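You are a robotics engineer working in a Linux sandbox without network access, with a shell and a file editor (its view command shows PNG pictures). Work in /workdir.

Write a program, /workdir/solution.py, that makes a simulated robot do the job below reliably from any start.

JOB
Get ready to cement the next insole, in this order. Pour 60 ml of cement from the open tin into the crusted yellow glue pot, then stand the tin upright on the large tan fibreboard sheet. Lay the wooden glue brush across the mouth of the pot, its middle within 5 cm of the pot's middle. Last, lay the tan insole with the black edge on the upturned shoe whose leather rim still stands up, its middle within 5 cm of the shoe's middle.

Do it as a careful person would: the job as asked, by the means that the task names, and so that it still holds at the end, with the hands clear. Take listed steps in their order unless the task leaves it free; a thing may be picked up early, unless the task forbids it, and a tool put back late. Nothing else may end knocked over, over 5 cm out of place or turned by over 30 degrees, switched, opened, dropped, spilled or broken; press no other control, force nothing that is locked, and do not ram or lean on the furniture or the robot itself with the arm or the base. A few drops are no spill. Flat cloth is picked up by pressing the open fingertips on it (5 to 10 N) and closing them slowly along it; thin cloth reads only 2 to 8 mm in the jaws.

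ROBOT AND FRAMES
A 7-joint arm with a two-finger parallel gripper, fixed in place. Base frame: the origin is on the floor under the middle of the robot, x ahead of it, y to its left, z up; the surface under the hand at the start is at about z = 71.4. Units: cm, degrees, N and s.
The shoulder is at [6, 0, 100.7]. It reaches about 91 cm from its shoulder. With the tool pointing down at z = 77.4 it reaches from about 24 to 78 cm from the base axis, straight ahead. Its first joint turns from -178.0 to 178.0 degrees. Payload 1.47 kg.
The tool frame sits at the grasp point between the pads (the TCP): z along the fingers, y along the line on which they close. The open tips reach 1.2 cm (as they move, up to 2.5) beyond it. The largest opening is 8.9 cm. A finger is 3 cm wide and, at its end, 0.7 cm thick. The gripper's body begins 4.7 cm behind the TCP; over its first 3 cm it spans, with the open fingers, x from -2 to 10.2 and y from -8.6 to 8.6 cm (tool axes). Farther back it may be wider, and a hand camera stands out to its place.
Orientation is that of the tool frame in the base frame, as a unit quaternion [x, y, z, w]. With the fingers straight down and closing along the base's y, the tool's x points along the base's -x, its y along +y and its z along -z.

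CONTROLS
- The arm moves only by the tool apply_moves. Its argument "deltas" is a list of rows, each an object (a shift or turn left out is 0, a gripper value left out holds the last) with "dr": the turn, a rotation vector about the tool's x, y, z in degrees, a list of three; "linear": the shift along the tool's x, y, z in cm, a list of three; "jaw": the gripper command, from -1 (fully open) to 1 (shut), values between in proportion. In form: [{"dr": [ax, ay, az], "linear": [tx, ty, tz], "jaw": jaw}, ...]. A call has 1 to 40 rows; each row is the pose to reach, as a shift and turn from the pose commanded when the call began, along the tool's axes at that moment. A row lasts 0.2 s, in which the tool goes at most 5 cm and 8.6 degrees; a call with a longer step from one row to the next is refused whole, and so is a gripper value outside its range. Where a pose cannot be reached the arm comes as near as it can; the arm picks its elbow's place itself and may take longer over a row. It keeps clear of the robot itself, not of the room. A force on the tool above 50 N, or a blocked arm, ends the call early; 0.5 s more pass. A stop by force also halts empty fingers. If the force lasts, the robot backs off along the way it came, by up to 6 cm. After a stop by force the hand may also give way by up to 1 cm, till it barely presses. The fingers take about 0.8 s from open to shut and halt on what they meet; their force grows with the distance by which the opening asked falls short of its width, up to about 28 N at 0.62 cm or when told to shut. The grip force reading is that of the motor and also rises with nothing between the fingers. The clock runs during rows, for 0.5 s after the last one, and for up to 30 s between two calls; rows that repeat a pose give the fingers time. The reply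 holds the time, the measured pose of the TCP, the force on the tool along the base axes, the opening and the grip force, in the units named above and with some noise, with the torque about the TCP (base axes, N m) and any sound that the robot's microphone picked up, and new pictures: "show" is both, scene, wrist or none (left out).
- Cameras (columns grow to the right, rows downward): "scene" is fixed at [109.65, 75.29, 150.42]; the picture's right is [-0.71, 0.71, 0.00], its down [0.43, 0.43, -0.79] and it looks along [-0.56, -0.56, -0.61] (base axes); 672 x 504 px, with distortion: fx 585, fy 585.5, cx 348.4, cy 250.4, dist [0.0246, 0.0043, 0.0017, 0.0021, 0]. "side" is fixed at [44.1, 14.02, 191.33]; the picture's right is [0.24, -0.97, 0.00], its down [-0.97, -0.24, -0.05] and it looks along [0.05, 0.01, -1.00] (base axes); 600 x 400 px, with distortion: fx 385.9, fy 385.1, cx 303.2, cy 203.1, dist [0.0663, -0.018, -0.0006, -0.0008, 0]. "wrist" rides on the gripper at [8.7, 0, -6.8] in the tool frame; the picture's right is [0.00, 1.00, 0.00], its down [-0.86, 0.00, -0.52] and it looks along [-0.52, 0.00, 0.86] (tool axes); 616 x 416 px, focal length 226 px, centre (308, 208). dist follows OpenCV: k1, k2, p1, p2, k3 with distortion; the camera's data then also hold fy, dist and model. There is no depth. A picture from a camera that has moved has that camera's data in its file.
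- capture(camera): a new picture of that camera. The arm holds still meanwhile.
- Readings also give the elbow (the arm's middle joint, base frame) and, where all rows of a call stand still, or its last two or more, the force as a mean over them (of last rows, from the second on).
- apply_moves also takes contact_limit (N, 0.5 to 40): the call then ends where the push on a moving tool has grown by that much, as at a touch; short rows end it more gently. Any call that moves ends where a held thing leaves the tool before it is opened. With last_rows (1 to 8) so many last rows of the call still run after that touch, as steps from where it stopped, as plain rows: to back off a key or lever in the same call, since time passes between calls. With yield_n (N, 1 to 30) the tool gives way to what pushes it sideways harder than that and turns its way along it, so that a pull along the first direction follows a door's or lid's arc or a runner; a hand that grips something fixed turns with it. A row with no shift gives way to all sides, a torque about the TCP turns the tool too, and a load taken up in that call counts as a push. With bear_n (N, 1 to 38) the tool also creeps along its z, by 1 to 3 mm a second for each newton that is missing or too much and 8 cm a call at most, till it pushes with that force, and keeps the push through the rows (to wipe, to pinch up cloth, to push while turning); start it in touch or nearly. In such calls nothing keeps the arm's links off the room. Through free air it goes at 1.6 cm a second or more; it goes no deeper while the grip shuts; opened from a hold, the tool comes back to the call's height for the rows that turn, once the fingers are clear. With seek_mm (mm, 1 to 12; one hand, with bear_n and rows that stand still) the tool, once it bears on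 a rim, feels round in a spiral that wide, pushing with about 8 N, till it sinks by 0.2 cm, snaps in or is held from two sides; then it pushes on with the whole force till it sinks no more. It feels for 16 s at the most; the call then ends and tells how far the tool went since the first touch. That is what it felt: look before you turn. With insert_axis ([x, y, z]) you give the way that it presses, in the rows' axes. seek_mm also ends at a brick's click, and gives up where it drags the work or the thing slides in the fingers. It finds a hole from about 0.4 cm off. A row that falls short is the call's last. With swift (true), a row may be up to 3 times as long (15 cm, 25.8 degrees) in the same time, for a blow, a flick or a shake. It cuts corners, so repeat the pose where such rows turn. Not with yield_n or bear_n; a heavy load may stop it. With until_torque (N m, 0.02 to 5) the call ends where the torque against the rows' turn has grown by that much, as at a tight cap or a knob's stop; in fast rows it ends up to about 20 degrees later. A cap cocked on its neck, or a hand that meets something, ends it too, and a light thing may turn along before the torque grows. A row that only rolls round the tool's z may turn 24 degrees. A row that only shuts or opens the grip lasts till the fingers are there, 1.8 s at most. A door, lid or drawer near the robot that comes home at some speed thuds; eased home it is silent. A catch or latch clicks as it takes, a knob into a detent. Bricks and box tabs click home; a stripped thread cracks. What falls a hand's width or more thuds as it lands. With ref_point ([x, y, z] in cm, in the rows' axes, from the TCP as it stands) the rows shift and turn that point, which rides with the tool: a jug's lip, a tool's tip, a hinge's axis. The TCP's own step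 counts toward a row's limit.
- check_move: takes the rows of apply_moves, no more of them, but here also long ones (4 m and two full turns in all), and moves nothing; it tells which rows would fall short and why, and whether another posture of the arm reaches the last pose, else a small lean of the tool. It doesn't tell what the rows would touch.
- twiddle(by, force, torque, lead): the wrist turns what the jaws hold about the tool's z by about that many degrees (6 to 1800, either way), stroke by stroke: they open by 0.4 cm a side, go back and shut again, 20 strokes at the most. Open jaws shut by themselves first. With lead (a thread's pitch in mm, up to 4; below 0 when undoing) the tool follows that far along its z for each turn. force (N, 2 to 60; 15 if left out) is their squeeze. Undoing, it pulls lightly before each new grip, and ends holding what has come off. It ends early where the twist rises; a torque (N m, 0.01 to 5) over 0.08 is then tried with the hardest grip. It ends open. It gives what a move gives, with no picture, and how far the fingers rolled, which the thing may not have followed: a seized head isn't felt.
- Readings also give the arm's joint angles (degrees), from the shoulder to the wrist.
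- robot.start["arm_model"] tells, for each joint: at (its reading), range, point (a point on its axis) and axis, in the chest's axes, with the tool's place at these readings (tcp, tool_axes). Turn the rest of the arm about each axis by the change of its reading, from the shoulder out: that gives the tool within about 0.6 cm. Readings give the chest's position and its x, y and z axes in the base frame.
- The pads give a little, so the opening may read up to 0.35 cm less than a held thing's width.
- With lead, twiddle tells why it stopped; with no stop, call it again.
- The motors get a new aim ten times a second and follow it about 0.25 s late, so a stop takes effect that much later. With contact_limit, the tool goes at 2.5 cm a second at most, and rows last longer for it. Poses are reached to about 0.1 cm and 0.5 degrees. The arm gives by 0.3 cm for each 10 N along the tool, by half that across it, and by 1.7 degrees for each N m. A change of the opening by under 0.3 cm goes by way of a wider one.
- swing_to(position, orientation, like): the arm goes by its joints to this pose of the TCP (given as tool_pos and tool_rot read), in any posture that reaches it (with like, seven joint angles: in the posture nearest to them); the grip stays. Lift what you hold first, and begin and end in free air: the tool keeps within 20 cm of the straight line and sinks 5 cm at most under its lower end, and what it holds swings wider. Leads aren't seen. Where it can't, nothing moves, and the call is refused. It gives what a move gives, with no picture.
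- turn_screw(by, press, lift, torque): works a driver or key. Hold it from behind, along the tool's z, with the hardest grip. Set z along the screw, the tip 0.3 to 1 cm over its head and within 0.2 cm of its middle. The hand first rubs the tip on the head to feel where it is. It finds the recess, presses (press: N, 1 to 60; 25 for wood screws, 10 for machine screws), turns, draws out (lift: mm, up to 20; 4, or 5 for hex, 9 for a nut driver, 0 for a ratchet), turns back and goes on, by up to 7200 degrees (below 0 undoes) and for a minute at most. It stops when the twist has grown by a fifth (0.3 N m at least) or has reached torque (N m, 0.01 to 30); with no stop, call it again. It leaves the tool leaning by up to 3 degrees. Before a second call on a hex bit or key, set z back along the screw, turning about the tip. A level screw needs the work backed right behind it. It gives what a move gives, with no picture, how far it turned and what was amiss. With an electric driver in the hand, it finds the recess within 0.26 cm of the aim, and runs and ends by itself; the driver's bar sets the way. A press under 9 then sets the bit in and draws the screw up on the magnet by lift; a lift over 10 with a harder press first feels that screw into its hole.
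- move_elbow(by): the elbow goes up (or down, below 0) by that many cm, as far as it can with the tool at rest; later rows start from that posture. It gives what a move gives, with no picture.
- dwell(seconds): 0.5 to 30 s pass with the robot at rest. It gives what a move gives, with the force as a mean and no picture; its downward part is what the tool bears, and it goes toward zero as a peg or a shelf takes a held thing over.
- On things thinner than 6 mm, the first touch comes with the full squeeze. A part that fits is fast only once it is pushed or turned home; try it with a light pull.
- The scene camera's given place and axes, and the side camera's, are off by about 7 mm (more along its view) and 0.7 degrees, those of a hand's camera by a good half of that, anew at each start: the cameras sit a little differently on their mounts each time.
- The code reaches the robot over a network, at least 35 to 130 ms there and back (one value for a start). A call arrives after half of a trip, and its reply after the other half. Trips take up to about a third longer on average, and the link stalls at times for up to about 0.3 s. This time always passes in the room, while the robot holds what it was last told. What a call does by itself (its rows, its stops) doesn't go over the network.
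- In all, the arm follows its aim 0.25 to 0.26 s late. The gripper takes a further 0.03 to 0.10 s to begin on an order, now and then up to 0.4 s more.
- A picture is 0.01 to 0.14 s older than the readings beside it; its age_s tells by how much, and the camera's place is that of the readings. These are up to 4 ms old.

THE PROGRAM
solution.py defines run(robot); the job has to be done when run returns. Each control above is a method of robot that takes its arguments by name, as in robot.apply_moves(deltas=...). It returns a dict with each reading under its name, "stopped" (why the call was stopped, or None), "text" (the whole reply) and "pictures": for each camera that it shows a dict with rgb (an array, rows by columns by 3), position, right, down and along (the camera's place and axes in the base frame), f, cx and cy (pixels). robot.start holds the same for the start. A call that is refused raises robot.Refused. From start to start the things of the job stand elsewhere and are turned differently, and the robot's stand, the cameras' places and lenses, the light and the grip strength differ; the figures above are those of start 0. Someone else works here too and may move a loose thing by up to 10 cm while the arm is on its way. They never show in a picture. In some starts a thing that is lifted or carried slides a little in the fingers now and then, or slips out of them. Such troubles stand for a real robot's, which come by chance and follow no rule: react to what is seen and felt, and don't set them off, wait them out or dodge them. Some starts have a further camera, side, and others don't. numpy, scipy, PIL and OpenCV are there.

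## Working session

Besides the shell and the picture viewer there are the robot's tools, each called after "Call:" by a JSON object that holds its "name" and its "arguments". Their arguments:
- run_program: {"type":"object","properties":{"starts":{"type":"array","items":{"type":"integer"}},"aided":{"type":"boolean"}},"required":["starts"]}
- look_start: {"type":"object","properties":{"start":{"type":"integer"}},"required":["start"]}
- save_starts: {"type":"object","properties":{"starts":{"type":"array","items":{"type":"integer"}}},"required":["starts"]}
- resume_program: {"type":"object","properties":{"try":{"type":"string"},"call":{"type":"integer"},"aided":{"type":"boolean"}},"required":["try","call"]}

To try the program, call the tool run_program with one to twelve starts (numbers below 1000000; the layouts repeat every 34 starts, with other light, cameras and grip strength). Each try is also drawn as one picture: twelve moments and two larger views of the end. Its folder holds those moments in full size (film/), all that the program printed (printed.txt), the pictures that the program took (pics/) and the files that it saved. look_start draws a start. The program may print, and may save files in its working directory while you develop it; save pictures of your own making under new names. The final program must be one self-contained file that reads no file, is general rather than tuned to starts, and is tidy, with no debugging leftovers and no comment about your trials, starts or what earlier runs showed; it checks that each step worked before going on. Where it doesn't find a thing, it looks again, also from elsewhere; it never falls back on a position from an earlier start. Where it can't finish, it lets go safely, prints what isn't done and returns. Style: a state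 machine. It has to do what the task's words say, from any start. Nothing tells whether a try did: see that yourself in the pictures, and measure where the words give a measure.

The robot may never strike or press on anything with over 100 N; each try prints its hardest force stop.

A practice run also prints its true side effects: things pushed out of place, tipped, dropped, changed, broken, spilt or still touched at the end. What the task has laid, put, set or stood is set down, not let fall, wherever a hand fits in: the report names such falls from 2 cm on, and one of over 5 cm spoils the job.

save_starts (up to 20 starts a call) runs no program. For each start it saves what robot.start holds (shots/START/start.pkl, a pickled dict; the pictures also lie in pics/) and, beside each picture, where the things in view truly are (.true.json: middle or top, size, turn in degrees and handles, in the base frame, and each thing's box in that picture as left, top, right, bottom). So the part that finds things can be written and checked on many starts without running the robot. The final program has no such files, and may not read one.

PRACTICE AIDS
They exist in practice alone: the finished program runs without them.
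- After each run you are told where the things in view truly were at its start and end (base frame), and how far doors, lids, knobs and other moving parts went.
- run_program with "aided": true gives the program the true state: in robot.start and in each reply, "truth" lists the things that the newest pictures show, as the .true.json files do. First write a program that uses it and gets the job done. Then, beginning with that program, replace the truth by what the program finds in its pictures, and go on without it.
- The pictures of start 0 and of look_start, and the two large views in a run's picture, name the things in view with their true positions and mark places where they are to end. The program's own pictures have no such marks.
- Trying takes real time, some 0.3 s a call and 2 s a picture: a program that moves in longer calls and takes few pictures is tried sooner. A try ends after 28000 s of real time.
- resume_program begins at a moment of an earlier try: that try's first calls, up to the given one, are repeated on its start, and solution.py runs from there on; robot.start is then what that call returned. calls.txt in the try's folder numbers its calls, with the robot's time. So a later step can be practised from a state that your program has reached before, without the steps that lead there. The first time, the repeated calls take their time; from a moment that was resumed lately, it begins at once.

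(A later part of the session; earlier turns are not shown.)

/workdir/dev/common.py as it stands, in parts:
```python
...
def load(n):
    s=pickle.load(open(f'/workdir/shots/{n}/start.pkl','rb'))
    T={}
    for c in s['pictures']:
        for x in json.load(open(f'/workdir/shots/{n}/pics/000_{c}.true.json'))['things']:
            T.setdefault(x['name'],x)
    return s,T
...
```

View /workdir/out/s2041.png

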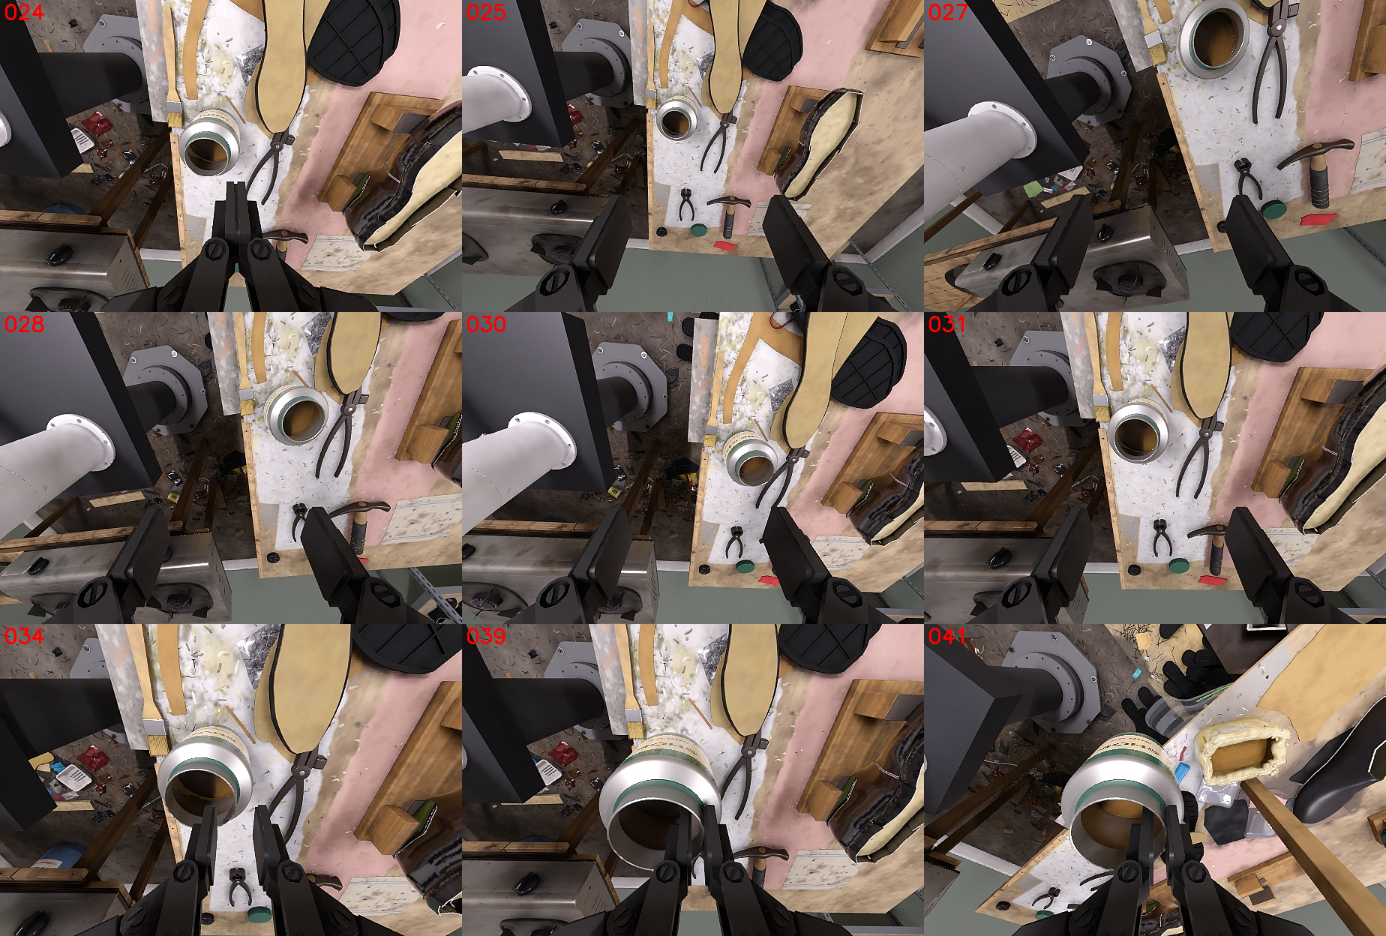

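View /workdir/out/s2041b.png

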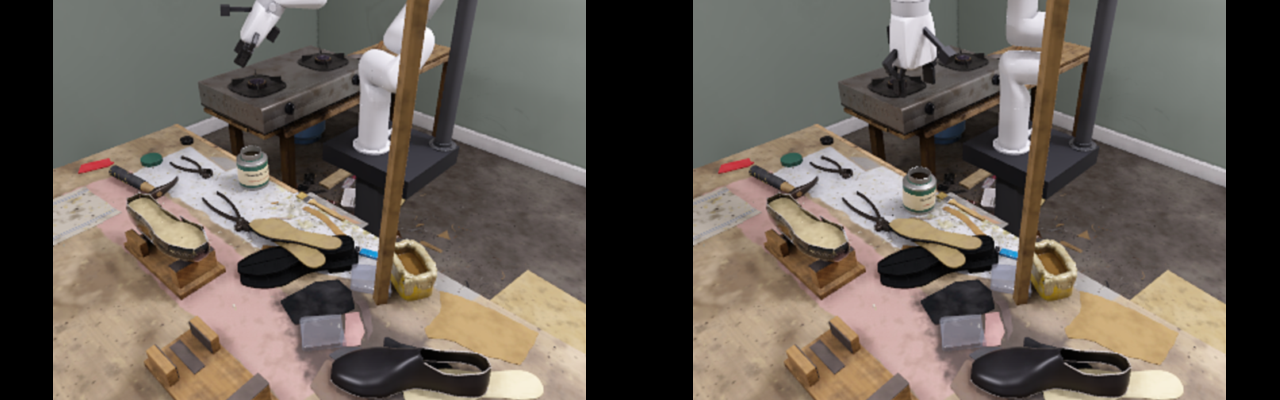

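```bash
cd /workdir && python3 - <<'E'
import json,glob,cv2,numpy as np
d='runs/031_start2041/pics/'
ims=[]
for n in ['017','022','039']:
    im=cv2.imread(d+n+'_wrist.png'); cv2.putText(im,n,(5,25),0,0.9,(0,0,255),2); ims.append(im)
cv2.imwrite('out/s2041c.png',np.hstack(ims))
print(json.load(open(d+'024_wrist.json')))
E
cat src/b_arm.py; ls dev runs | head -80; cat src/z_dev.py
```

```text
{'position': [50.21, 14.68, 102.81], 'right': [0.9927, 0.1199, -0.0081], 'down': [0.1068, -0.8493, 0.517], 'along': [0.0551, -0.5141, -0.8559], 'f': 225.9, 'cx': 308.0, 'cy': 208.0, 'age_s': 0.112}


# --------------------------------------------------------------------- arm

FULL_OPENING = 8.87
FINGER_LENGTH = 2.5       # how far the nearly shut tips reach beyond the TCP
ARM_REACH = 64.0          # shoulder to wrist, a little short of the full stretch
WRIST_BACK, WRIST_ASIDE = 24.7, 7.6


def fingertip(opening):
    """How far the tips reach beyond the TCP; they move on a 5.5 cm link."""
    return FINGER_LENGTH - 5.5 + np.sqrt(5.5 ** 2 - (opening / 2 - 0.89) ** 2)


class Arm:
    """Moves the tool along arcs round the shoulder, which keeps the last joint
    inside its range and the elbow over the arm."""

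    def __init__(self, robot):
        self.robot = robot
        start = robot.start
        self.shoulder = (np.array(start["chest position"]) + np.array(
            start["arm_model"]["point"][0]) @ np.array(start["chest axes"]))
        self.gripping = False
        self.read(start)

    def read(self, reply):
        self.reply = reply
        self.p = np.array(reply["tool_pos"], float)
        self.R = Rotation.from_quat(reply["tool_rot"]).as_matrix()
        self.opening = reply["opening"]
        if self.gripping and (self.opening < 0.3 or "left the tool" in (reply["stopped"] or "")):
            self.gripping = False
            raise Slipped("it slipped out of the fingers")
        return reply

    def bearing(self, p):
        return azimuth(p - self.shoulder)

    def radius(self, p):
        return apart(p, self.shoulder)

    def point(self, bearing, radius, z):
        return at_height(self.shoulder + radius * heading(bearing), z)

    def reaches(self, p, R):
        way = p - WRIST_BACK * R[:, 2] - self.shoulder
        across = np.linalg.norm(np.cross(way, R[:, 2])) - WRIST_ASIDE
        return np.hypot(way @ R[:, 2], across) <= ARM_REACH

    def to_polar(self, p, R):
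        """Bearing, radius, height, spin and the two leans of a pose."""
        bearing = self.bearing(p)
        local = turn(-bearing * UP) @ R
        toward, lean = azimuth(local[:, 2]), np.degrees(np.arccos(np.clip(-local[2, 2], -1, 1)))
        tip = lean * heading(toward - 90)
        spin = azimuth((turn(-tip) @ local)[:, 0])
        return np.array([bearing, self.radius(p), p[2], spin, tip[0], tip[1]])

    def from_polar(self, q):
        bearing, radius, z, spin, *tip = q
        return self.point(bearing, radius, z), turn(bearing * UP) @ turn([*tip, 0]) @ hand(spin)

    def steps(self, poses, speed=20, rate=36):
        """Poses 0.2 s apart through the given ones, eased in and out."""
        knots = [self.to_polar(self.p, self.R)] + [self.to_polar(*pose) for pose in poses]
        fine = np.vstack([np.linspace(a, b, 12) for a, b in zip(knots, knots[1:])])
        places, axes = map(np.array, zip(*map(self.from_polar, fine)))
        shift = np.linalg.norm(np.diff(places, axis=0), axis=1)
        swing = np.linalg.norm(turn_vector(axes[1:] @ axes[:-1].transpose(0, 2, 1)), axis=1)
        cost = np.r_[0, np.cumsum(np.maximum(shift / speed, swing / rate) / 0.2 + 1e-9)]
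        count = np.arange(1, int(np.ceil(cost[-1])) + 3)
        pace = np.cumsum(np.minimum(3, np.minimum(count, count[::-1])) / 3)
        marks = pace / pace[-1] * cost[-1]
        columns = [np.interp(marks, cost, column) for column in fine.T]
        return [self.from_polar(q) for q in np.transpose(columns)]

    def follow(self, poses, speed=20, rate=36, opening=None, look=False, touch=None):
        """Go through the poses at `speed` cm/s and `rate` degrees/s at most.
        With `touch`, stop at a push of that many N and tell whether one came."""
        steps = self.steps(poses, speed, rate)
        steps += steps[-1:] * (3 if look else 0)
        while steps:
            rows = []
            for p, R in steps[:40]:
                dr = turn_vector(self.R.T @ R)
                if rows and np.linalg.norm(dr) > 165:
                    break
                rows.append({"linear": (self.R.T @ (p - self.p)).tolist(), "dr": dr.tolist()})
                if opening is not None:
                    rows[-1]["jaw"] = 1 - 2 * opening / FULL_OPENING
            steps = steps[len(rows):]
            options = {"contact_limit": touch} if touch else {}
            if look and not steps:
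                options["show"] = "wrist"
            stopped = self.read(self.robot.apply_moves(deltas=rows, **options))["stopped"]
            if stopped and touch:
                return True
            if stopped:
                raise Trouble("the arm was stopped: " + stopped)
        if np.linalg.norm(self.p - poses[-1][0]) > 1.0:
            raise Trouble("the arm fell short of its aim")
        return False

    def move(self, p, R=None, **options):
        return self.follow([(p, self.R if R is None else R)], **options)

    def set_fingers(self, opening, seconds=0.0):
        """Bring the fingers to an opening (0 grips), evenly over `seconds`."""
        self.gripping = False
        widths = np.linspace(self.opening, opening, int(seconds / 0.2) + 2)[1:].tolist()
        rows = [{"jaw": float(np.clip(1 - 2 * w / FULL_OPENING, -1, 1))} for w in widths + [opening] * 3]
        self.read(self.robot.apply_moves(deltas=rows))

    def swing(self, R):
        """Turn the tool to R where it is, into the posture with the elbow on top."""
        bearing, radius, _, spin, *_ = self.to_polar(self.p, R)
        like = [bearing, 2 * (radius - 48), 0, 190 - 1.6 * radius, 0, 70, -spin]
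        self.read(self.robot.swing_to(position=self.p.tolist(), like=[float(angle) for angle in like],
                                      orientation=Rotation.from_matrix(R).as_quat().tolist()))

    def raise_elbow(self, may_swing=False):
        """Bring the elbow back over the arm when it has strayed to one side."""
        stray = abs(self.reply["joint angles"][2])
        with contextlib.suppress(self.robot.Refused):
            if may_swing and stray > 60:
                self.swing(self.R)
            elif stray > 15:
                self.read(self.robot.move_elbow(by=20))

    def wait(self, seconds):
        return self.read(self.robot.dwell(seconds=float(seconds)))

    def weigh(self, seconds):
        """The load that hangs on the tool, as a mean over that time."""
        return -np.mean([self.wait(30)["mean force"][2] for _ in range(seconds // 30)])


def clearance(pole, p, R, opening, cargo):
    """The gap between an upright obstacle and the hand at a pose, with the points
    `cargo` (tool frame) in it."""
    points = (pole.line - p) @ R
    wide = max(opening / 2 + 4.2, 5.8)
    boxes = np.array([[-1.5, 1.5, -opening / 2 - 1.5, opening / 2 + 1.5, -3, 2.5],   # fingers
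                      [-2, 2, -wide, wide, -9, -3],                                  # their links
                      [-3.8, 3.8, -5.4, 5.4, -16, -6.5],                             # body
                      [-6, 0, -2.5, 2.5, -13, -8],                                   # plug
                      [0, 10.5, -2.6, 2.6, -13, -4.7]])[:, None]                     # camera
    outside = np.maximum(np.maximum(boxes[..., 0::2] - points, points - boxes[..., 1::2]), 0)
    wrist = np.linspace([0, 0, -16], [0, 0, -26], 6)
    return min(np.linalg.norm(outside, axis=2).min(), cdist(points, wrist).min() - 5.5,
               *(cdist(points, hull).min() for hull in cargo)) - pole.radius
dev:
allviews.py
arm.py
ba.py
brief.sh
brushhold.py
cache.py
cache2.py
cal0.npy
clear.py
cols.py
common.py
e1.py
e2.py
e3.py
e4.py
e5.py
e6.py
e7.py
ends.py
eng.py
expo.py
expo2.py
flow.py
flow2.py
fp.py
gamma.py
h.py
hold1.py
hold2.py
hold3.py
hold4.py
logs.py
margins.py
near.py
partcols.py
policy.py
policy2.py
policy3.py
policy4.py
policy5.py
policy6.py
post0.py
potcheck.py
potwhen.py
quant.py
show.py
slide.py
slide2.py
slide3.py
surv.py
t116.py
t141.py
t213.py
t217.py
tiltik.py
tint.py
vol.py

runs:
003_start0
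004_start0
005_start0
006_start0
007_start0
008_start0
009_start0
010_start0
011_start0
012_start0
012_start3
013_start0
013_start3
013_start9
014_start1
014_start10
014_start12
014_start13
014_start15
014_start2


# ---- development wrapper
PLANS = {
 204: 'quick slip:TIN:3 shallow:1 shallow:4 until:take_brush',
 238: 'quick until:take_brush', 247: 'quick until:take_brush', 260: 'quick until:take_brush', 267: 'quick until:take_brush',
 205: 'from:take_brush slip:BRUSH:3 slip:INSOLE:3',
 216: 'from:take_brush slip:BRUSH:6 slip:INSOLE:6',
 213: 'quick off:TIN:-6:7:0 off:POT:-5:-7:20 off:SHEET:6:-6:-20 off:BRUSH:6:-7:25 off:INSOLE:-7:-6:-20 off:SHOE:-5:8:15',
 217: 'quick off:TIN:7:-6:0 off:POT:-3:8:-20 off:SHEET:-6:6:20 off:BRUSH:-3:9:-25 off:INSOLE:7:6:20 off:SHOE:4:-8:-15',
 305: 'from:take_brush slip:BRUSH:3 until:take_insole', 306: 'from:take_brush slip:BRUSH:6 until:take_insole', 307: 'from:take_brush slip:BRUSH:10 until:take_insole', 315: 'from:take_brush slip:BRUSH:8 until:take_insole',
 349: 'from:take_brush slip:BRUSH:8 until:take_insole', 383: 'from:take_brush slip:BRUSH:7 until:take_insole', 319: 'from:take_brush slip:BRUSH:8 slip:BRUSH:9 until:take_insole',
 237: 'from:take_brush slip:BRUSH:2 slip:INSOLE:2 slip:INSOLE:4',
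}
def run(robot):
    import sys, pickle, traceback, time
    sys.stdout = open('log.txt', 'w'); G = globals(); T = {}; LOG = []; J = []
    NAMES = {'tin': ('cement tin', 5.5), 'pot': ('yellow glue pot', 3.0), 'sheet': ('tan fibreboard sheet', 0.1), 'brush': ('glue brush', 0.3), 'insole': ('leather-backed tan insole', 0.35), 'shoe': ('cemented black shoe', 6.0)}
    def where():
        return '/'.join(f.name for f in traceback.extract_stack()[:-2] if hasattr(Job, f.name) and f.name not in ('run', 'go', '__init__'))
    read0 = Arm.read
    def read(arm, o):
        job = J[0] if J else None; held = NAMES[job.held.kind.name][0] if job and job.held else None
        for t in o.get('truth') or []:
            if 'size' not in t or t['name'] not in [n for n, _ in NAMES.values()]: continue
            old = T.get(t['name'])
            if old and t['name'] != held and t['name'] != T.get('last held') and np.linalg.norm(np.subtract(old['centre'], t['centre'])) > 1.0: print('MOVED', where(), t['name'], old['centre'], t['centre'], old['yaw'], t['yaw'])
            T[t['name']] = t
        if held or o.get('pictures'): T['last held'] = held
        if held and held in T and arm.gripping:
            z = (Rotation.from_quat(o['tool_rot']).as_matrix().T @ (np.array(T[held]['centre']) - o['tool_pos']))[2] - 5.5 * ('tin' in held)
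            if abs(z - T.get('z', 99)) > 0.3: print('   HOLD %.1f' % z, held, where(), T[held]['tilt']); T['z'] = z
        else: T.pop('z', 0)
        if o.get('stopped'): print('   STOP', where(), o['stopped'][:70], np.round(o['wrist_force'], 1))
        q = np.round(o['joint angles']).astype(int).tolist()
        if 'wrist' in (o.get('pictures') or {}):
            p = o['pictures']['wrist']; d = {k: v for k, v in p.items() if k != 'rgb'}; d['png'] = cv2.imencode('.png', p['rgb'])[1]
            LOG.append(dict(label=where(), cam='wrist', pic=d, truth=o.get('truth'), p=np.array(o['tool_pos']), R=Rotation.from_quat(o['tool_rot']).as_matrix(), opening=o['opening'], cargo=job.cargo() if job else []))
            print('%4.0f #%d %s' % (o['time'], len(LOG) - 1, where()), q, o['opening'])
        elif max(abs(q[0]), abs(q[4]), abs(q[6])) > 160 or abs(q[2]) > 75 or q[5] < -90: print('%4.0f   JOINTS' % o['time'], where(), q)
        return read0(arm, o)
    Arm.read = read
    def err(kind, t):
        if kind.name not in NAMES or NAMES[kind.name][0] not in T: return 'fit %.2f' % t.fit
        n, dz = NAMES[kind.name]; q = T[n]; d = t.p - np.array(q['centre']) - dz * t.R[:, 2]
        return 'fit %.2f err %s yaw %.0f' % (t.fit, np.round(d, 1).tolist(), 0 if kind.round else wrap(t.yaw - q['yaw'], 180 if kind is POT else 360))
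    search0, refine0 = search, refine; depth = [0]
    def search1(kind, views, places):
        depth[0] += 1; t0 = time.process_time(); t = search0(kind, views, places); depth[0] -= 1
        len(places) > 10 and print('      search', kind.name, err(kind, t), 'LOW' if t.fit < kind.least + 0.03 and 'unmoved' not in where() else '', '%.0fs' % (time.process_time() - t0)); return t
    def refine1(kind, *a, **k):
        t = refine0(kind, *a, **k)
        if not depth[0]: print('      refine', kind.name, err(kind, t))
        return t
    G['search'], G['refine'] = search1, refine1
    weigh0 = Arm.weigh
    def weigh(arm, s):
        w = weigh0(arm, s); job = J[0]
        if s > 20: print('      weigh %.3f tilt %.1f ml %.1f grip %.1f' % (w, job.tilt, ((job.full_weight or w) - w) / NEWTON_PER_ML, arm.reply['gripper_force']))
        return w
    Arm.weigh = weigh
    wait0 = Arm.wait
    def wait(arm, s):
        o = wait0(arm, s)
        if 2 != s < 30: print('      spell %.1f s lean %.2f j6 %.0f' % (s, np.degrees(np.arccos(-arm.R[2, 2])), o['joint angles'][5]))
        if s == 30: print('        f30', o['mean force'][2])
        return o
    Arm.wait = wait
    down0 = Worker.set_down
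    def down(job, p, R, *a, **k):
        print('      set_down lean %.0f gap %.1f' % (np.degrees(np.arccos(min(1, -R[2, 2]))), job.gap(p, R)), 'hold', np.round(job.held.p, 1).tolist()); return down0(job, p, R, *a, **k)
    Worker.set_down = down
    import os; number = int(os.getcwd().rsplit('start', 1)[-1].split('/')[0]) if 'start' in os.getcwd() else 0
    plan = PLANS.get(number, 'from:take_insole' if 510 <= number < 612 else ''); print('PLAN', number, plan)
    if robot.start['time'] > 1:
        plan = 'from:take_brush until:take_insole'; print('RESUMED', list(robot.start))
        robot.start['pictures'] = dict(robot.start.get('pictures') or {}, scene=robot.capture(camera='scene')['pictures']['scene'])
        if 'arm_model' not in robot.start: robot.start['arm_model'] = {'point': [[6, 0, 0]]}
        robot.apply_moves(deltas=[{'jaw': -1}] * 4)
    if 'quick' in plan:
        fake = iter([2.6, 2.6 - 0.33, 2.6 - 0.46, 2.6 - 0.53])
        Arm.weigh = lambda arm, s: next(fake)
    survey0 = Job.survey
    def survey(job):
        state = survey0(job)
        for word in plan.split():
            if word.startswith('off:'):
                _, name, dx, dy, da = word.split(':'); t = job.things[G[name]]
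                t.p = t.p + [float(dx), float(dy), 0]; t.R = turn(float(da) * UP) @ t.R; t.yaw += float(da)
            if word.startswith('from:'): state = word[5:]
        return state
    Job.survey = survey
    for word in plan.split():
        if word.startswith('until:'): setattr(Job, word[6:], lambda job: 'done')
    follow0 = Arm.follow; slips = [w.split(':')[1:] for w in plan.split() if w.startswith('slip:')]
    def follow(arm, poses, *a, **k):
        job = J[0]
        for s in slips:
            if job.held and arm.gripping and job.held.kind is G[s[0]]:
                slips.remove(s); h = float(s[1]); z = [arm.p[2]] + [q[0][2] for q in poses]; pts = np.array([arm.p] + [q[0] for q in poses]); follow0(arm, [(arm.p + UP, arm.R), (np.array([np.interp(z[0] + h, z, c) for c in pts.T]), arm.R)], speed=6)
                w = arm.opening + 1.2
                arm.robot.apply_moves(deltas=[{'jaw': 1 - 2 * w / FULL_OPENING, 'linear': [0, 0, -0.4 * i]} for i in range(1, 5)])
                arm.read(arm.robot.apply_moves(deltas=[{'jaw': 1}] * 3))
        return follow0(arm, poses, *a, **k)
    Arm.follow = follow
    depth0 = Job.neck_depth; calls = [0]
    def neck_depth(job):
        d = depth0(job); calls[0] += 1; print('      depth %.2f' % d)
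        return 0.5 if 'shallow:%d' % calls[0] in plan.split() else d
    Job.neck_depth = neck_depth
    try:
        J.append(Job(robot)); J[0].run()
    except Exception: print('CRASH', traceback.format_exc())
    finally:
        for n, _ in NAMES.values():
            if n in T: print('END', n, T[n]['centre'], T[n]['yaw'], T[n]['tilt'])
        pickle.dump(LOG, open('log.pkl', 'wb')); sys.stdout.flush(); sys.stdout = sys.__stdout__
```

View /workdir/out/s2041c.png

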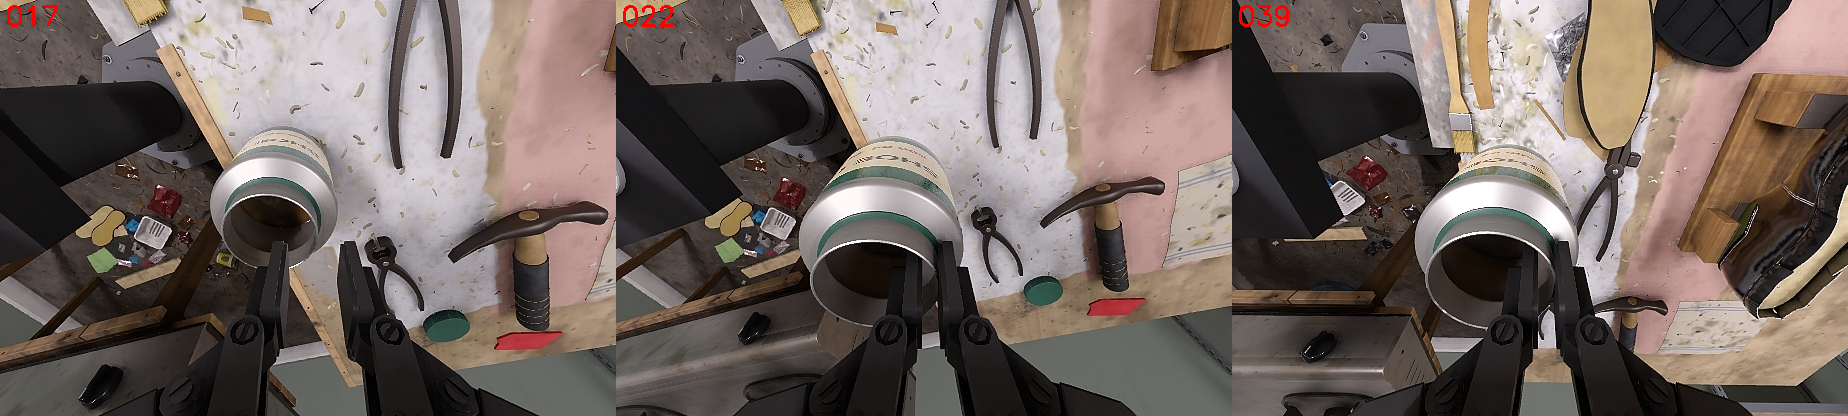

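Call:
{"name": "run_program", "arguments": {"starts": [3062,3065,3068,3071,3073,3074,3077,3080,3083,3086,3089,3092], "aided": false}}

```text
start 3062: the program ran to its end; ended at 1113 s after 118 calls; force stops 0; side effects: none; picture: runs/032_start3062/film.png
truly, at the start (base frame, cm): cement tin middle [45.8, -19.1, 77.5], turned 113.0 degrees; yellow glue pot middle [47.5, 38.3, 75.3], turned -120.0 degrees; tan fibreboard sheet middle [49.5, 55.6, 72.1], turned -90.0 degrees; glue brush middle [40.9, 4.4, 72.4], turned -90.0 degrees; leather-backed tan insole middle [56.6, 10.0, 75.3], turned -75.0 degrees; cemented black shoe middle [80.0, -7.0, 78.4], turned 90.0 degrees; fibreboard chip middle [48.1, -6.6, 72.1], turned -90.0 degrees; fibreboard sliver middle [51.7, -0.1, 72.1], turned -90.0 degrees; lasting pincers middle [59.7, -11.9, 72.7], turned 82.0 degrees; short fibreboard strip middle [56.7, -0.7, 72.1], turned -90.0 degrees; lasting pincers handle middle [61.1, -10.7, 72.6], turned to 3.9 degrees (shut 0.0, open 32.0); packet of tacks middle [53.8, 7.0, 72.3], turned -62.0 degrees; curved fibreboard strip middle [45.3, 10.4, 72.2], turned -90.0 degrees; plain tan insole middle [57.9, 10.6, 74.3], turned -102.0 degrees; cemented shoe right side margin middle [76.1, -1.9, 83.8], turned to 72.0 degrees (shut 0.0, open 72.0); cemented shoe right waist margin middle [77.6, -8.9, 83.6], turned to 72.0 degrees (shut 0.0, open 72.0)
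truly, at the end (base frame, cm): cement tin middle [49.5, 55.5, 77.7], turned 9.0 degrees; yellow glue pot middle [47.5, 38.3, 75.3], turned -120.0 degrees; tan fibreboard sheet middle [49.5, 55.6, 72.1], turned -90.0 degrees; glue brush middle [46.9, 39.0, 79.0], turned -48.0 degrees; leather-backed tan insole middle [80.6, -6.5, 84.9], turned 89.0 degrees; cemented black shoe middle [80.0, -7.0, 78.4], turned 90.0 degrees; cemented shoe right side margin middle [76.1, -1.9, 83.8], turned to 72.0 degrees (shut 0.0, open 72.0); cemented shoe right waist margin middle [77.6, -8.9, 83.6], turned to 72.2 degrees (shut 0.0, open 72.0); cemented shoe right toe margin middle [76.7, 4.0, 83.9], turned to 72.0 degrees (shut 0.0, open 72.0); cemented shoe right quarter margin middle [77.2, -15.4, 83.6], turned to 72.0 degrees (shut 0.0, open 72.0); cemented shoe left waist margin middle [83.3, -8.9, 83.6], turned to 72.0 degrees (shut 0.0, open 72.0); cemented shoe left side margin middle [84.2, -1.9, 83.8], turned to 72.1 degrees (shut 0.0, open 72.0); cemented shoe toe tip margin middle [79.7, 7.0, 83.9], turned to 72.0 degrees (shut 0.0, open 72.0); cemented shoe right heel corner margin middle [77.6, -19.5, 83.6], turned to 72.0 degrees (shut 0.0, open 72.0); cemented shoe left toe margin middle [82.8, 4.0, 83.9], turned to 72.0 degrees (shut 0.0, open 72.0); cemented shoe left quarter margin middle [83.0, -15.4, 83.6], turned to 72.0 degrees (shut 0.0, open 72.0)
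truly, parts that move: lasting pincers handle turns from 0 (shut) to 32 (open) degrees: 3.9 at the start, 3.7 to 3.9 on the way, 3.7 at the end; cemented shoe right side margin turns from 0 (shut) to 72 (open) degrees: 72 at the start, 72 to 72 on the way, 72 at the end; cemented shoe right waist margin turns from 0 (shut) to 72 (open) degrees: 72 at the start, 71.5 to 72.2 on the way, 72.2 at the end; left stove knob turns from 0 (shut) to 150 (open) degrees: 0 at the start, 0 to 0 on the way, 0 at the end; lighter button slides from 0 (shut) to 4 (open) mm: -0 at the start, -0 to -0 on the way, -0 at the end; tack pulling nippers handle turns from 0 (shut) to 32 (open) degrees: 4 at the start, 4 to 4 on the way, 4 at the end; cemented shoe right heel corner margin turns from 0 (shut) to 72 (open) degrees: 72 at the start, 72 to 72 on the way, 72 at the end; cemented shoe right quarter margin turns from 0 (shut) to 72 (open) degrees: 72 at the start, 72 to 72 on the way, 72 at the end
Done; about 60 ml were poured.

start 3065: the program ran to its end; ended at 1111 s after 117 calls; force stops 0; side effects: none; picture: runs/032_start3065/film.png
truly, at the start (base frame, cm): cement tin middle [53.7, -18.0, 77.5], turned 0.0 degrees; yellow glue pot middle [52.5, 43.3, 75.3], turned -120.0 degrees; tan fibreboard sheet middle [54.5, 60.6, 72.1], turned -90.0 degrees; glue brush middle [45.9, 9.4, 72.4], turned -90.0 degrees; leather-backed tan insole middle [61.6, 15.0, 75.3], turned -75.0 degrees; cemented black shoe middle [85.0, -2.0, 78.4], turned 90.0 degrees; curved fibreboard strip middle [50.3, 15.4, 72.2], turned -90.0 degrees; bent red copper wire middle [55.4, 24.5, 72.3], turned -89.0 degrees; lighter button middle [52.4, 28.1, 72.6], slid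 to -0.0 (shut 0.0, open 0.4); packet of tacks middle [58.8, 12.0, 72.3], turned -62.0 degrees; fibreboard sliver middle [56.7, 4.9, 72.1], turned -90.0 degrees; blue lighter middle [51.8, 31.5, 72.5], turned -70.0 degrees; plain tan insole middle [62.9, 15.6, 74.3], turned -102.0 degrees; wide fibreboard strip middle [60.3, 16.7, 72.1], turned -90.0 degrees; black 28 cm right-foot rubber sole middle [65.5, 20.2, 74.6], turned -36.0 degrees; red wire end middle [48.5, 36.1, 72.1], turned -90.0 degrees
truly, at the end (base frame, cm): cement tin middle [52.7, 57.9, 77.7], turned -108.0 degrees; yellow glue pot middle [52.5, 43.3, 75.3], turned -120.0 degrees; tan fibreboard sheet middle [54.5, 60.6, 72.1], turned -90.0 degrees; glue brush middle [52.0, 44.3, 79.0], turned -53.0 degrees; leather-backed tan insole middle [85.4, -1.9, 84.9], turned 89.0 degrees; cemented black shoe middle [85.0, -2.0, 78.4], turned 90.0 degrees; cemented shoe right side margin middle [81.1, 3.1, 83.8], turned to 72.9 degrees (shut 0.0, open 72.0); cemented shoe right waist margin middle [82.6, -3.9, 83.6], turned to 70.1 degrees (shut 0.0, open 72.0); cemented shoe right quarter margin middle [82.2, -10.4, 83.6], turned to 72.0 degrees (shut 0.0, open 72.0); cemented shoe right toe margin middle [81.7, 9.0, 83.9], turned to 72.0 degrees (shut 0.0, open 72.0); cemented shoe left waist margin middle [88.3, -3.9, 83.6], turned to 72.0 degrees (shut 0.0, open 72.0); cemented shoe right heel corner margin middle [82.6, -14.5, 83.6], turned to 72.0 degrees (shut 0.0, open 72.0); cemented shoe left side margin middle [89.2, 3.1, 83.8], turned to 72.0 degrees (shut 0.0, open 72.0); cemented shoe left quarter margin middle [88.0, -10.4, 83.6], turned to 71.9 degrees (shut 0.0, open 72.0); cemented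 shoe toe tip margin middle [84.7, 11.9, 83.9], turned to 72.0 degrees (shut 0.0, open 72.0); cemented shoe left toe margin middle [87.8, 9.0, 83.9], turned to 72.3 degrees (shut 0.0, open 72.0)
truly, parts that move: lighter button slides from 0 (shut) to 4 (open) mm: -0 at the start, -0 to -0 on the way, -0 at the end; lasting pincers handle turns from 0 (shut) to 32 (open) degrees: 3.9 at the start, 3.8 to 3.9 on the way, 3.8 at the end; cemented shoe right side margin turns from 0 (shut) to 72 (open) degrees: 72 at the start, 72 to 72.9 on the way, 72.9 at the end; left stove knob turns from 0 (shut) to 150 (open) degrees: 0 at the start, 0 to 0 on the way, 0 at the end; tack pulling nippers handle turns from 0 (shut) to 32 (open) degrees: 4 at the start, 4 to 4 on the way, 4 at the end; cemented shoe right heel corner margin turns from 0 (shut) to 72 (open) degrees: 72 at the start, 72 to 72 on the way, 72 at the end; cemented shoe right quarter margin turns from 0 (shut) to 72 (open) degrees: 72 at the start, 72 to 72 on the way, 72 at the end; cemented shoe heel back margin turns from 0 (shut) to 72 (open) degrees: 72 at the start, 72 to 72 on the way, 72 at the end
Done; about 59 ml were poured.

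start 3068: the program ran to its end; ended at 1212 s after 118 calls; force stops 0; side effects: none; picture: runs/032_start3068/film.png
truly, at the start (base frame, cm): cement tin middle [49.4, -17.6, 77.6], turned -63.0 degrees; yellow glue pot middle [52.5, 43.3, 75.3], turned -120.0 degrees; tan fibreboard sheet middle [54.5, 60.6, 72.1], turned -90.0 degrees; glue brush middle [45.9, 9.4, 72.4], turned -90.0 degrees; leather-backed tan insole middle [61.6, 15.0, 75.3], turned -75.0 degrees; cemented black shoe middle [85.0, -2.0, 78.4], turned 90.0 degrees; curved fibreboard strip middle [50.3, 15.4, 72.2], turned -90.0 degrees; fibreboard sliver middle [56.7, 4.9, 72.1], turned -90.0 degrees; packet of tacks middle [58.8, 12.0, 72.3], turned -62.0 degrees; bent red copper wire middle [55.4, 24.5, 72.3], turned -89.0 degrees; plain tan insole middle [62.9, 15.6, 74.3], turned -102.0 degrees; lighter button middle [52.4, 28.1, 72.6], slid to -0.0 (shut 0.0, open 0.4); short fibreboard strip middle [61.7, 4.3, 72.1], turned -90.0 degrees; wide fibreboard strip middle [60.3, 16.7, 72.1], turned -90.0 degrees; black 28 cm right-foot rubber sole middle [65.5, 20.2, 74.6], turned -36.0 degrees; blue lighter middle [51.8, 31.5, 72.5], turned -70.0 degrees
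truly, at the end (base frame, cm): cement tin middle [52.5, 58.3, 77.7], turned -176.0 degrees; yellow glue pot middle [52.5, 43.3, 75.3], turned -120.0 degrees; tan fibreboard sheet middle [54.5, 60.6, 72.1], turned -90.0 degrees; glue brush middle [52.1, 44.1, 79.0], turned -48.0 degrees; leather-backed tan insole middle [85.5, -1.8, 84.9], turned 88.0 degrees; cemented black shoe middle [85.0, -2.0, 78.4], turned 90.0 degrees; cemented shoe right side margin middle [81.1, 3.1, 83.8], turned to 73.8 degrees (shut 0.0, open 72.0); cemented shoe right waist margin middle [82.7, -3.9, 83.6], turned to 68.1 degrees (shut 0.0, open 72.0); cemented shoe right quarter margin middle [82.2, -10.4, 83.6], turned to 72.0 degrees (shut 0.0, open 72.0); cemented shoe right toe margin middle [81.7, 9.0, 83.9], turned to 72.0 degrees (shut 0.0, open 72.0); cemented shoe left waist margin middle [88.3, -3.9, 83.6], turned to 72.0 degrees (shut 0.0, open 72.0); cemented shoe right heel corner margin middle [82.6, -14.5, 83.6], turned to 72.0 degrees (shut 0.0, open 72.0); cemented shoe left side margin middle [89.1, 3.1, 83.8], turned to 70.8 degrees (shut 0.0, open 72.0); cemented shoe left quarter margin middle [88.0, -10.4, 83.6], turned to 71.9 degrees (shut 0.0, open 72.0); cemented shoe toe tip margin middle [84.7, 11.9, 83.9], turned to 72.0 degrees (shut 0.0, open 72.0); cemented shoe left toe margin middle [87.8, 9.0, 83.9], turned to 72.1 degrees (shut 0.0, open 72.0)
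truly, parts that move: lighter button slides from 0 (shut) to 4 (open) mm: -0 at the start, -0 to -0 on the way, -0 at the end; lasting pincers handle turns from 0 (shut) to 32 (open) degrees: 3.9 at the start, 3.9 to 3.9 on the way, 3.9 at the end; cemented shoe right side margin turns from 0 (shut) to 72 (open) degrees: 72 at the start, 72 to 73.8 on the way, 73.8 at the end; left stove knob turns from 0 (shut) to 150 (open) degrees: 0 at the start, 0 to 0 on the way, 0 at the end; tack pulling nippers handle turns from 0 (shut) to 32 (open) degrees: 4 at the start, 4 to 4 on the way, 4 at the end; cemented shoe right heel corner margin turns from 0 (shut) to 72 (open) degrees: 72 at the start, 72 to 72 on the way, 72 at the end; cemented shoe right quarter margin turns from 0 (shut) to 72 (open) degrees: 72 at the start, 72 to 72 on the way, 72 at the end; cemented shoe heel back margin turns from 0 (shut) to 72 (open) degrees: 72 at the start, 72 to 72 on the way, 72 at the end
Done; about 59 ml were poured.

start 3071: the program ran to its end; ended at 1466 s after 129 calls; force stops 0; side effects: none; picture: runs/032_start3071/film.png
truly, at the start (base frame, cm): cement tin middle [45.5, -8.4, 77.5], turned -111.0 degrees; yellow glue pot middle [47.4, 48.3, 75.3], turned -120.0 degrees; tan fibreboard sheet middle [49.5, 65.6, 72.1], turned -90.0 degrees; glue brush middle [40.9, 14.4, 72.4], turned -90.0 degrees; leather-backed tan insole middle [56.6, 20.0, 75.3], turned -75.0 degrees; cemented black shoe middle [80.0, 3.0, 78.4], turned 90.0 degrees; blue lighter middle [46.8, 36.5, 72.5], turned -70.0 degrees; red wire end middle [43.5, 41.1, 72.1], turned -90.0 degrees; lighter button middle [47.4, 33.1, 72.6], slid to -0.0 (shut 0.0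, open 0.4); bent red copper wire middle [50.4, 29.5, 72.3], turned -89.0 degrees; clear plastic bag middle [53.8, 42.3, 73.2]; curved fibreboard strip middle [45.3, 20.4, 72.2], turned -90.0 degrees; black 28 cm right-foot rubber sole middle [60.5, 25.2, 74.6], turned -36.0 degrees; black 28 cm right-foot rubber sole middle [61.6, 27.5, 73.0], turned -34.0 degrees; plain tan insole middle [57.9, 20.7, 74.3], turned -102.0 degrees; wide fibreboard strip middle [55.3, 21.8, 72.1], turned -90.0 degrees
truly, at the end (base frame, cm): cement tin middle [47.7, 62.9, 77.7], turned 140.0 degrees; yellow glue pot middle [47.4, 48.3, 75.3], turned -120.0 degrees; tan fibreboard sheet middle [49.5, 65.6, 72.1], turned -90.0 degrees; glue brush middle [46.9, 49.3, 79.0], turned -51.0 degrees; leather-backed tan insole middle [80.4, 3.0, 84.9], turned 88.0 degrees; cemented black shoe middle [80.0, 3.0, 78.4], turned 90.0 degrees; cemented shoe right side margin middle [76.1, 8.1, 83.8], turned to 72.0 degrees (shut 0.0, open 72.0); cemented shoe right waist margin middle [77.6, 1.1, 83.6], turned to 72.0 degrees (shut 0.0, open 72.0); cemented shoe right quarter margin middle [77.2, -5.4, 83.6], turned to 71.5 degrees (shut 0.0, open 72.0); cemented shoe right toe margin middle [76.7, 14.0, 83.9], turned to 72.0 degrees (shut 0.0, open 72.0); cemented shoe right heel corner margin middle [77.6, -9.5, 83.6], turned to 72.0 degrees (shut 0.0, open 72.0); cemented shoe left waist margin middle [83.3, 1.1, 83.6], turned to 72.0 degrees (shut 0.0, open 72.0); cemented shoe left side margin middle [84.2, 8.1, 83.8], turned to 71.9 degrees (shut 0.0, open 72.0); cemented shoe left quarter margin middle [83.0, -5.4, 83.6], turned to 72.0 degrees (shut 0.0, open 72.0); cemented shoe heel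 back margin middle [80.0, -11.0, 83.6], turned to 72.0 degrees (shut 0.0, open 72.0); cemented shoe toe tip margin middle [79.7, 17.0, 83.9], turned to 72.0 degrees (shut 0.0, open 72.0)
truly, parts that move: lighter button slides from 0 (shut) to 4 (open) mm: -0 at the start, -0 to -0 on the way, -0 at the end; cemented shoe right side margin turns from 0 (shut) to 72 (open) degrees: 72 at the start, 72 to 72 on the way, 72 at the end; lasting pincers handle turns from 0 (shut) to 32 (open) degrees: 3.9 at the start, 3.8 to 3.9 on the way, 3.8 at the end; cemented shoe right quarter margin turns from 0 (shut) to 72 (open) degrees: 72 at the start, 71.5 to 72 on the way, 71.5 at the end; cemented shoe right heel corner margin turns from 0 (shut) to 72 (open) degrees: 72 at the start, 72 to 72 on the way, 72 at the end; cemented shoe right waist margin turns from 0 (shut) to 72 (open) degrees: 72 at the start, 72 to 72 on the way, 72 at the end; left stove knob turns from 0 (shut) to 150 (open) degrees: 0 at the start, 0 to 0 on the way, 0 at the end; tack pulling nippers handle turns from 0 (shut) to 32 (open) degrees: 4 at the start, 4 to 4 on the way, 4 at the end
Done; about 59 ml were poured.

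start 3073: the program ran to its end; ended at 1467 s after 130 calls; force stops 0; side effects: none; picture: runs/032_start3073/film.png
truly, at the start (base frame, cm): cement tin middle [56.6, 10.7, 77.5], turned -149.0 degrees; yellow glue pot middle [13.5, 53.5, 75.3], turned -75.0 degrees; tan fibreboard sheet middle [2.7, 67.3, 72.1], turned -45.0 degrees; glue brush middle [32.9, 24.9, 72.4], turned -45.0 degrees; leather-backed tan insole middle [40.0, 40.1, 75.3], turned -30.0 degrees; cemented black shoe middle [68.5, 44.6, 78.4], turned 135.0 degrees; fibreboard chip middle [45.7, 22.3, 72.1], turned -45.0 degrees; fibreboard sliver middle [43.7, 29.4, 72.1], turned -45.0 degrees; curved fibreboard strip middle [31.7, 32.3, 72.2], turned -45.0 degrees; packet of tacks middle [40.1, 36.0, 72.3], turned -17.0 degrees; plain tan insole middle [40.5, 41.4, 74.3], turned -57.0 degrees; short fibreboard strip middle [47.6, 32.5, 72.1], turned -45.0 degrees; lasting pincers middle [57.7, 26.8, 72.7], turned 127.0 degrees; wide fibreboard strip middle [37.8, 40.3, 72.1], turned -45.0 degrees; black 28 cm right-foot rubber sole middle [39.1, 46.5, 74.6], turned 9.0 degrees; bent red copper wire middle [28.9, 42.4, 72.3], turned -44.0 degrees
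truly, at the end (base frame, cm): cement tin middle [2.7, 67.3, 77.7], turned 109.0 degrees; yellow glue pot middle [13.5, 53.5, 75.3], turned -75.0 degrees; tan fibreboard sheet middle [2.7, 67.3, 72.1], turned -45.0 degrees; glue brush middle [12.7, 53.8, 79.0], turned -4.0 degrees; leather-backed tan insole middle [68.7, 45.4, 84.9], turned 133.0 degrees; cemented black shoe middle [68.5, 44.6, 78.4], turned 135.0 degrees; cemented shoe right side margin middle [62.2, 45.4, 83.8], turned to 72.0 degrees (shut 0.0, open 72.0); cemented shoe right waist margin middle [68.2, 41.5, 83.6], turned to 74.1 degrees (shut 0.0, open 72.0); cemented shoe right toe margin middle [58.4, 50.0, 83.9], turned to 72.0 degrees (shut 0.0, open 72.0); cemented shoe right quarter margin middle [72.5, 36.6, 83.6], turned to 72.0 degrees (shut 0.0, open 72.0); cemented shoe left waist margin middle [72.3, 45.6, 83.6], turned to 72.0 degrees (shut 0.0, open 72.0); cemented shoe left side margin middle [67.9, 51.1, 83.8], turned to 72.3 degrees (shut 0.0, open 72.0); cemented shoe toe tip margin middle [58.5, 54.2, 83.9], turned to 71.7 degrees (shut 0.0, open 72.0); cemented shoe left toe margin middle [62.8, 54.3, 83.9], turned to 72.0 degrees (shut 0.0, open 72.0); cemented shoe right heel corner margin middle [75.7, 34.0, 83.6], turned to 72.0 degrees (shut 0.0, open 72.0); cemented shoe left quarter margin middle [76.7, 40.8, 83.6], turned to 71.9 degrees (shut 0.0, open 72.0)
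truly, parts that move: lighter button slides from 0 (shut) to 4 (open) mm: -0 at the start, -0 to -0 on the way, -0 at the end; cemented shoe right side margin turns from 0 (shut) to 72 (open) degrees: 72 at the start, 72 to 72 on the way, 72 at the end; lasting pincers handle turns from 0 (shut) to 32 (open) degrees: 3.9 at the start, 3.9 to 3.9 on the way, 3.9 at the end; left stove knob turns from 0 (shut) to 150 (open) degrees: 0 at the start, 0 to 0 on the way, 0 at the end; tack pulling nippers handle turns from 0 (shut) to 32 (open) degrees: 4 at the start, 4 to 4 on the way, 4 at the end; cemented shoe right heel corner margin turns from 0 (shut) to 72 (open) degrees: 72 at the start, 72 to 72 on the way, 72 at the end; cemented shoe right quarter margin turns from 0 (shut) to 72 (open) degrees: 72 at the start, 72 to 72 on the way, 72 at the end; cemented shoe heel back margin turns from 0 (shut) to 72 (open) degrees: 72 at the start, 72 to 72 on the way, 72 at the end
Done; about 59 ml were poured.

start 3074: the program ran to its end; ended at 1215 s after 116 calls; force stops 0; side effects: none; picture: runs/032_start3074/film.png
truly, at the start (base frame, cm): cement tin middle [44.1, -20.4, 77.6], turned 177.0 degrees; yellow glue pot middle [47.5, 48.3, 75.3], turned -120.0 degrees; tan fibreboard sheet middle [49.5, 65.6, 72.1], turned -90.0 degrees; glue brush middle [40.9, 14.4, 72.4], turned -90.0 degrees; leather-backed tan insole middle [56.6, 20.0, 75.3], turned -75.0 degrees; cemented black shoe middle [80.0, 3.0, 78.4], turned 90.0 degrees; blue lighter middle [46.8, 36.5, 72.5], turned -70.0 degrees; red wire end middle [43.5, 41.1, 72.1], turned -90.0 degrees; lighter button middle [47.4, 33.1, 72.6], slid to -0.0 (shut 0.0, open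 0.4); bent red copper wire middle [50.4, 29.5, 72.3], turned -89.0 degrees; clear plastic bag middle [53.9, 42.2, 73.2]; curved fibreboard strip middle [45.3, 20.4, 72.2], turned -90.0 degrees; black 28 cm right-foot rubber sole middle [60.5, 25.2, 74.6], turned -36.0 degrees; black 28 cm right-foot rubber sole middle [61.6, 27.5, 73.0], turned -34.0 degrees; plain tan insole middle [57.9, 20.6, 74.3], turned -102.0 degrees
truly, at the end (base frame, cm): cement tin middle [47.7, 62.9, 77.7], turned 81.0 degrees; yellow glue pot middle [47.5, 48.3, 75.3], turned -120.0 degrees; tan fibreboard sheet middle [49.5, 65.6, 72.1], turned -90.0 degrees; glue brush middle [46.9, 49.2, 79.0], turned -46.0 degrees; leather-backed tan insole middle [80.3, 3.2, 84.9], turned 89.0 degrees; cemented black shoe middle [80.0, 3.0, 78.4], turned 90.0 degrees; cemented shoe right side margin middle [76.1, 8.1, 83.8], turned to 71.9 degrees (shut 0.0, open 72.0); cemented shoe right waist margin middle [77.6, 1.1, 83.6], turned to 70.0 degrees (shut 0.0, open 72.0); cemented shoe right quarter margin middle [77.2, -5.4, 83.6], turned to 72.0 degrees (shut 0.0, open 72.0); cemented shoe right toe margin middle [76.7, 14.0, 83.9], turned to 72.0 degrees (shut 0.0, open 72.0); cemented shoe left waist margin middle [83.3, 1.1, 83.6], turned to 72.0 degrees (shut 0.0, open 72.0); cemented shoe right heel corner margin middle [77.6, -9.5, 83.6], turned to 72.0 degrees (shut 0.0, open 72.0); cemented shoe left side margin middle [84.1, 8.1, 83.8], turned to 71.1 degrees (shut 0.0, open 72.0); cemented shoe left quarter margin middle [83.0, -5.4, 83.6], turned to 71.8 degrees (shut 0.0, open 72.0); cemented shoe toe tip margin middle [79.7, 16.9, 83.9], turned to 72.0 degrees (shut 0.0, open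 72.0); cemented shoe heel back margin middle [80.0, -11.0, 83.6], turned to 72.0 degrees (shut 0.0, open 72.0)
truly, parts that move: lighter button slides from 0 (shut) to 4 (open) mm: -0 at the start, -0 to -0 on the way, -0 at the end; cemented shoe right side margin turns from 0 (shut) to 72 (open) degrees: 72 at the start, 71.9 to 72 on the way, 71.9 at the end; lasting pincers handle turns from 0 (shut) to 32 (open) degrees: 3.9 at the start, 3.9 to 4.4 on the way, 4.4 at the end; cemented shoe right toe margin turns from 0 (shut) to 72 (open) degrees: 72 at the start, 72 to 72 on the way, 72 at the end; cemented shoe right quarter margin turns from 0 (shut) to 72 (open) degrees: 72 at the start, 72 to 72 on the way, 72 at the end; tack pulling nippers handle turns from 0 (shut) to 32 (open) degrees: 4 at the start, 4 to 4 on the way, 4 at the end; cemented shoe right heel corner margin turns from 0 (shut) to 72 (open) degrees: 72 at the start, 72 to 72 on the way, 72 at the end; left stove knob turns from 0 (shut) to 150 (open) degrees: 0 at the start, 0 to 0 on the way, 0 at the end
Done; about 60 ml were poured.

start 3077: the program ran to its end; ended at 1150 s after 117 calls; force stops 0; side effects: none; picture: runs/032_start3077/film.png
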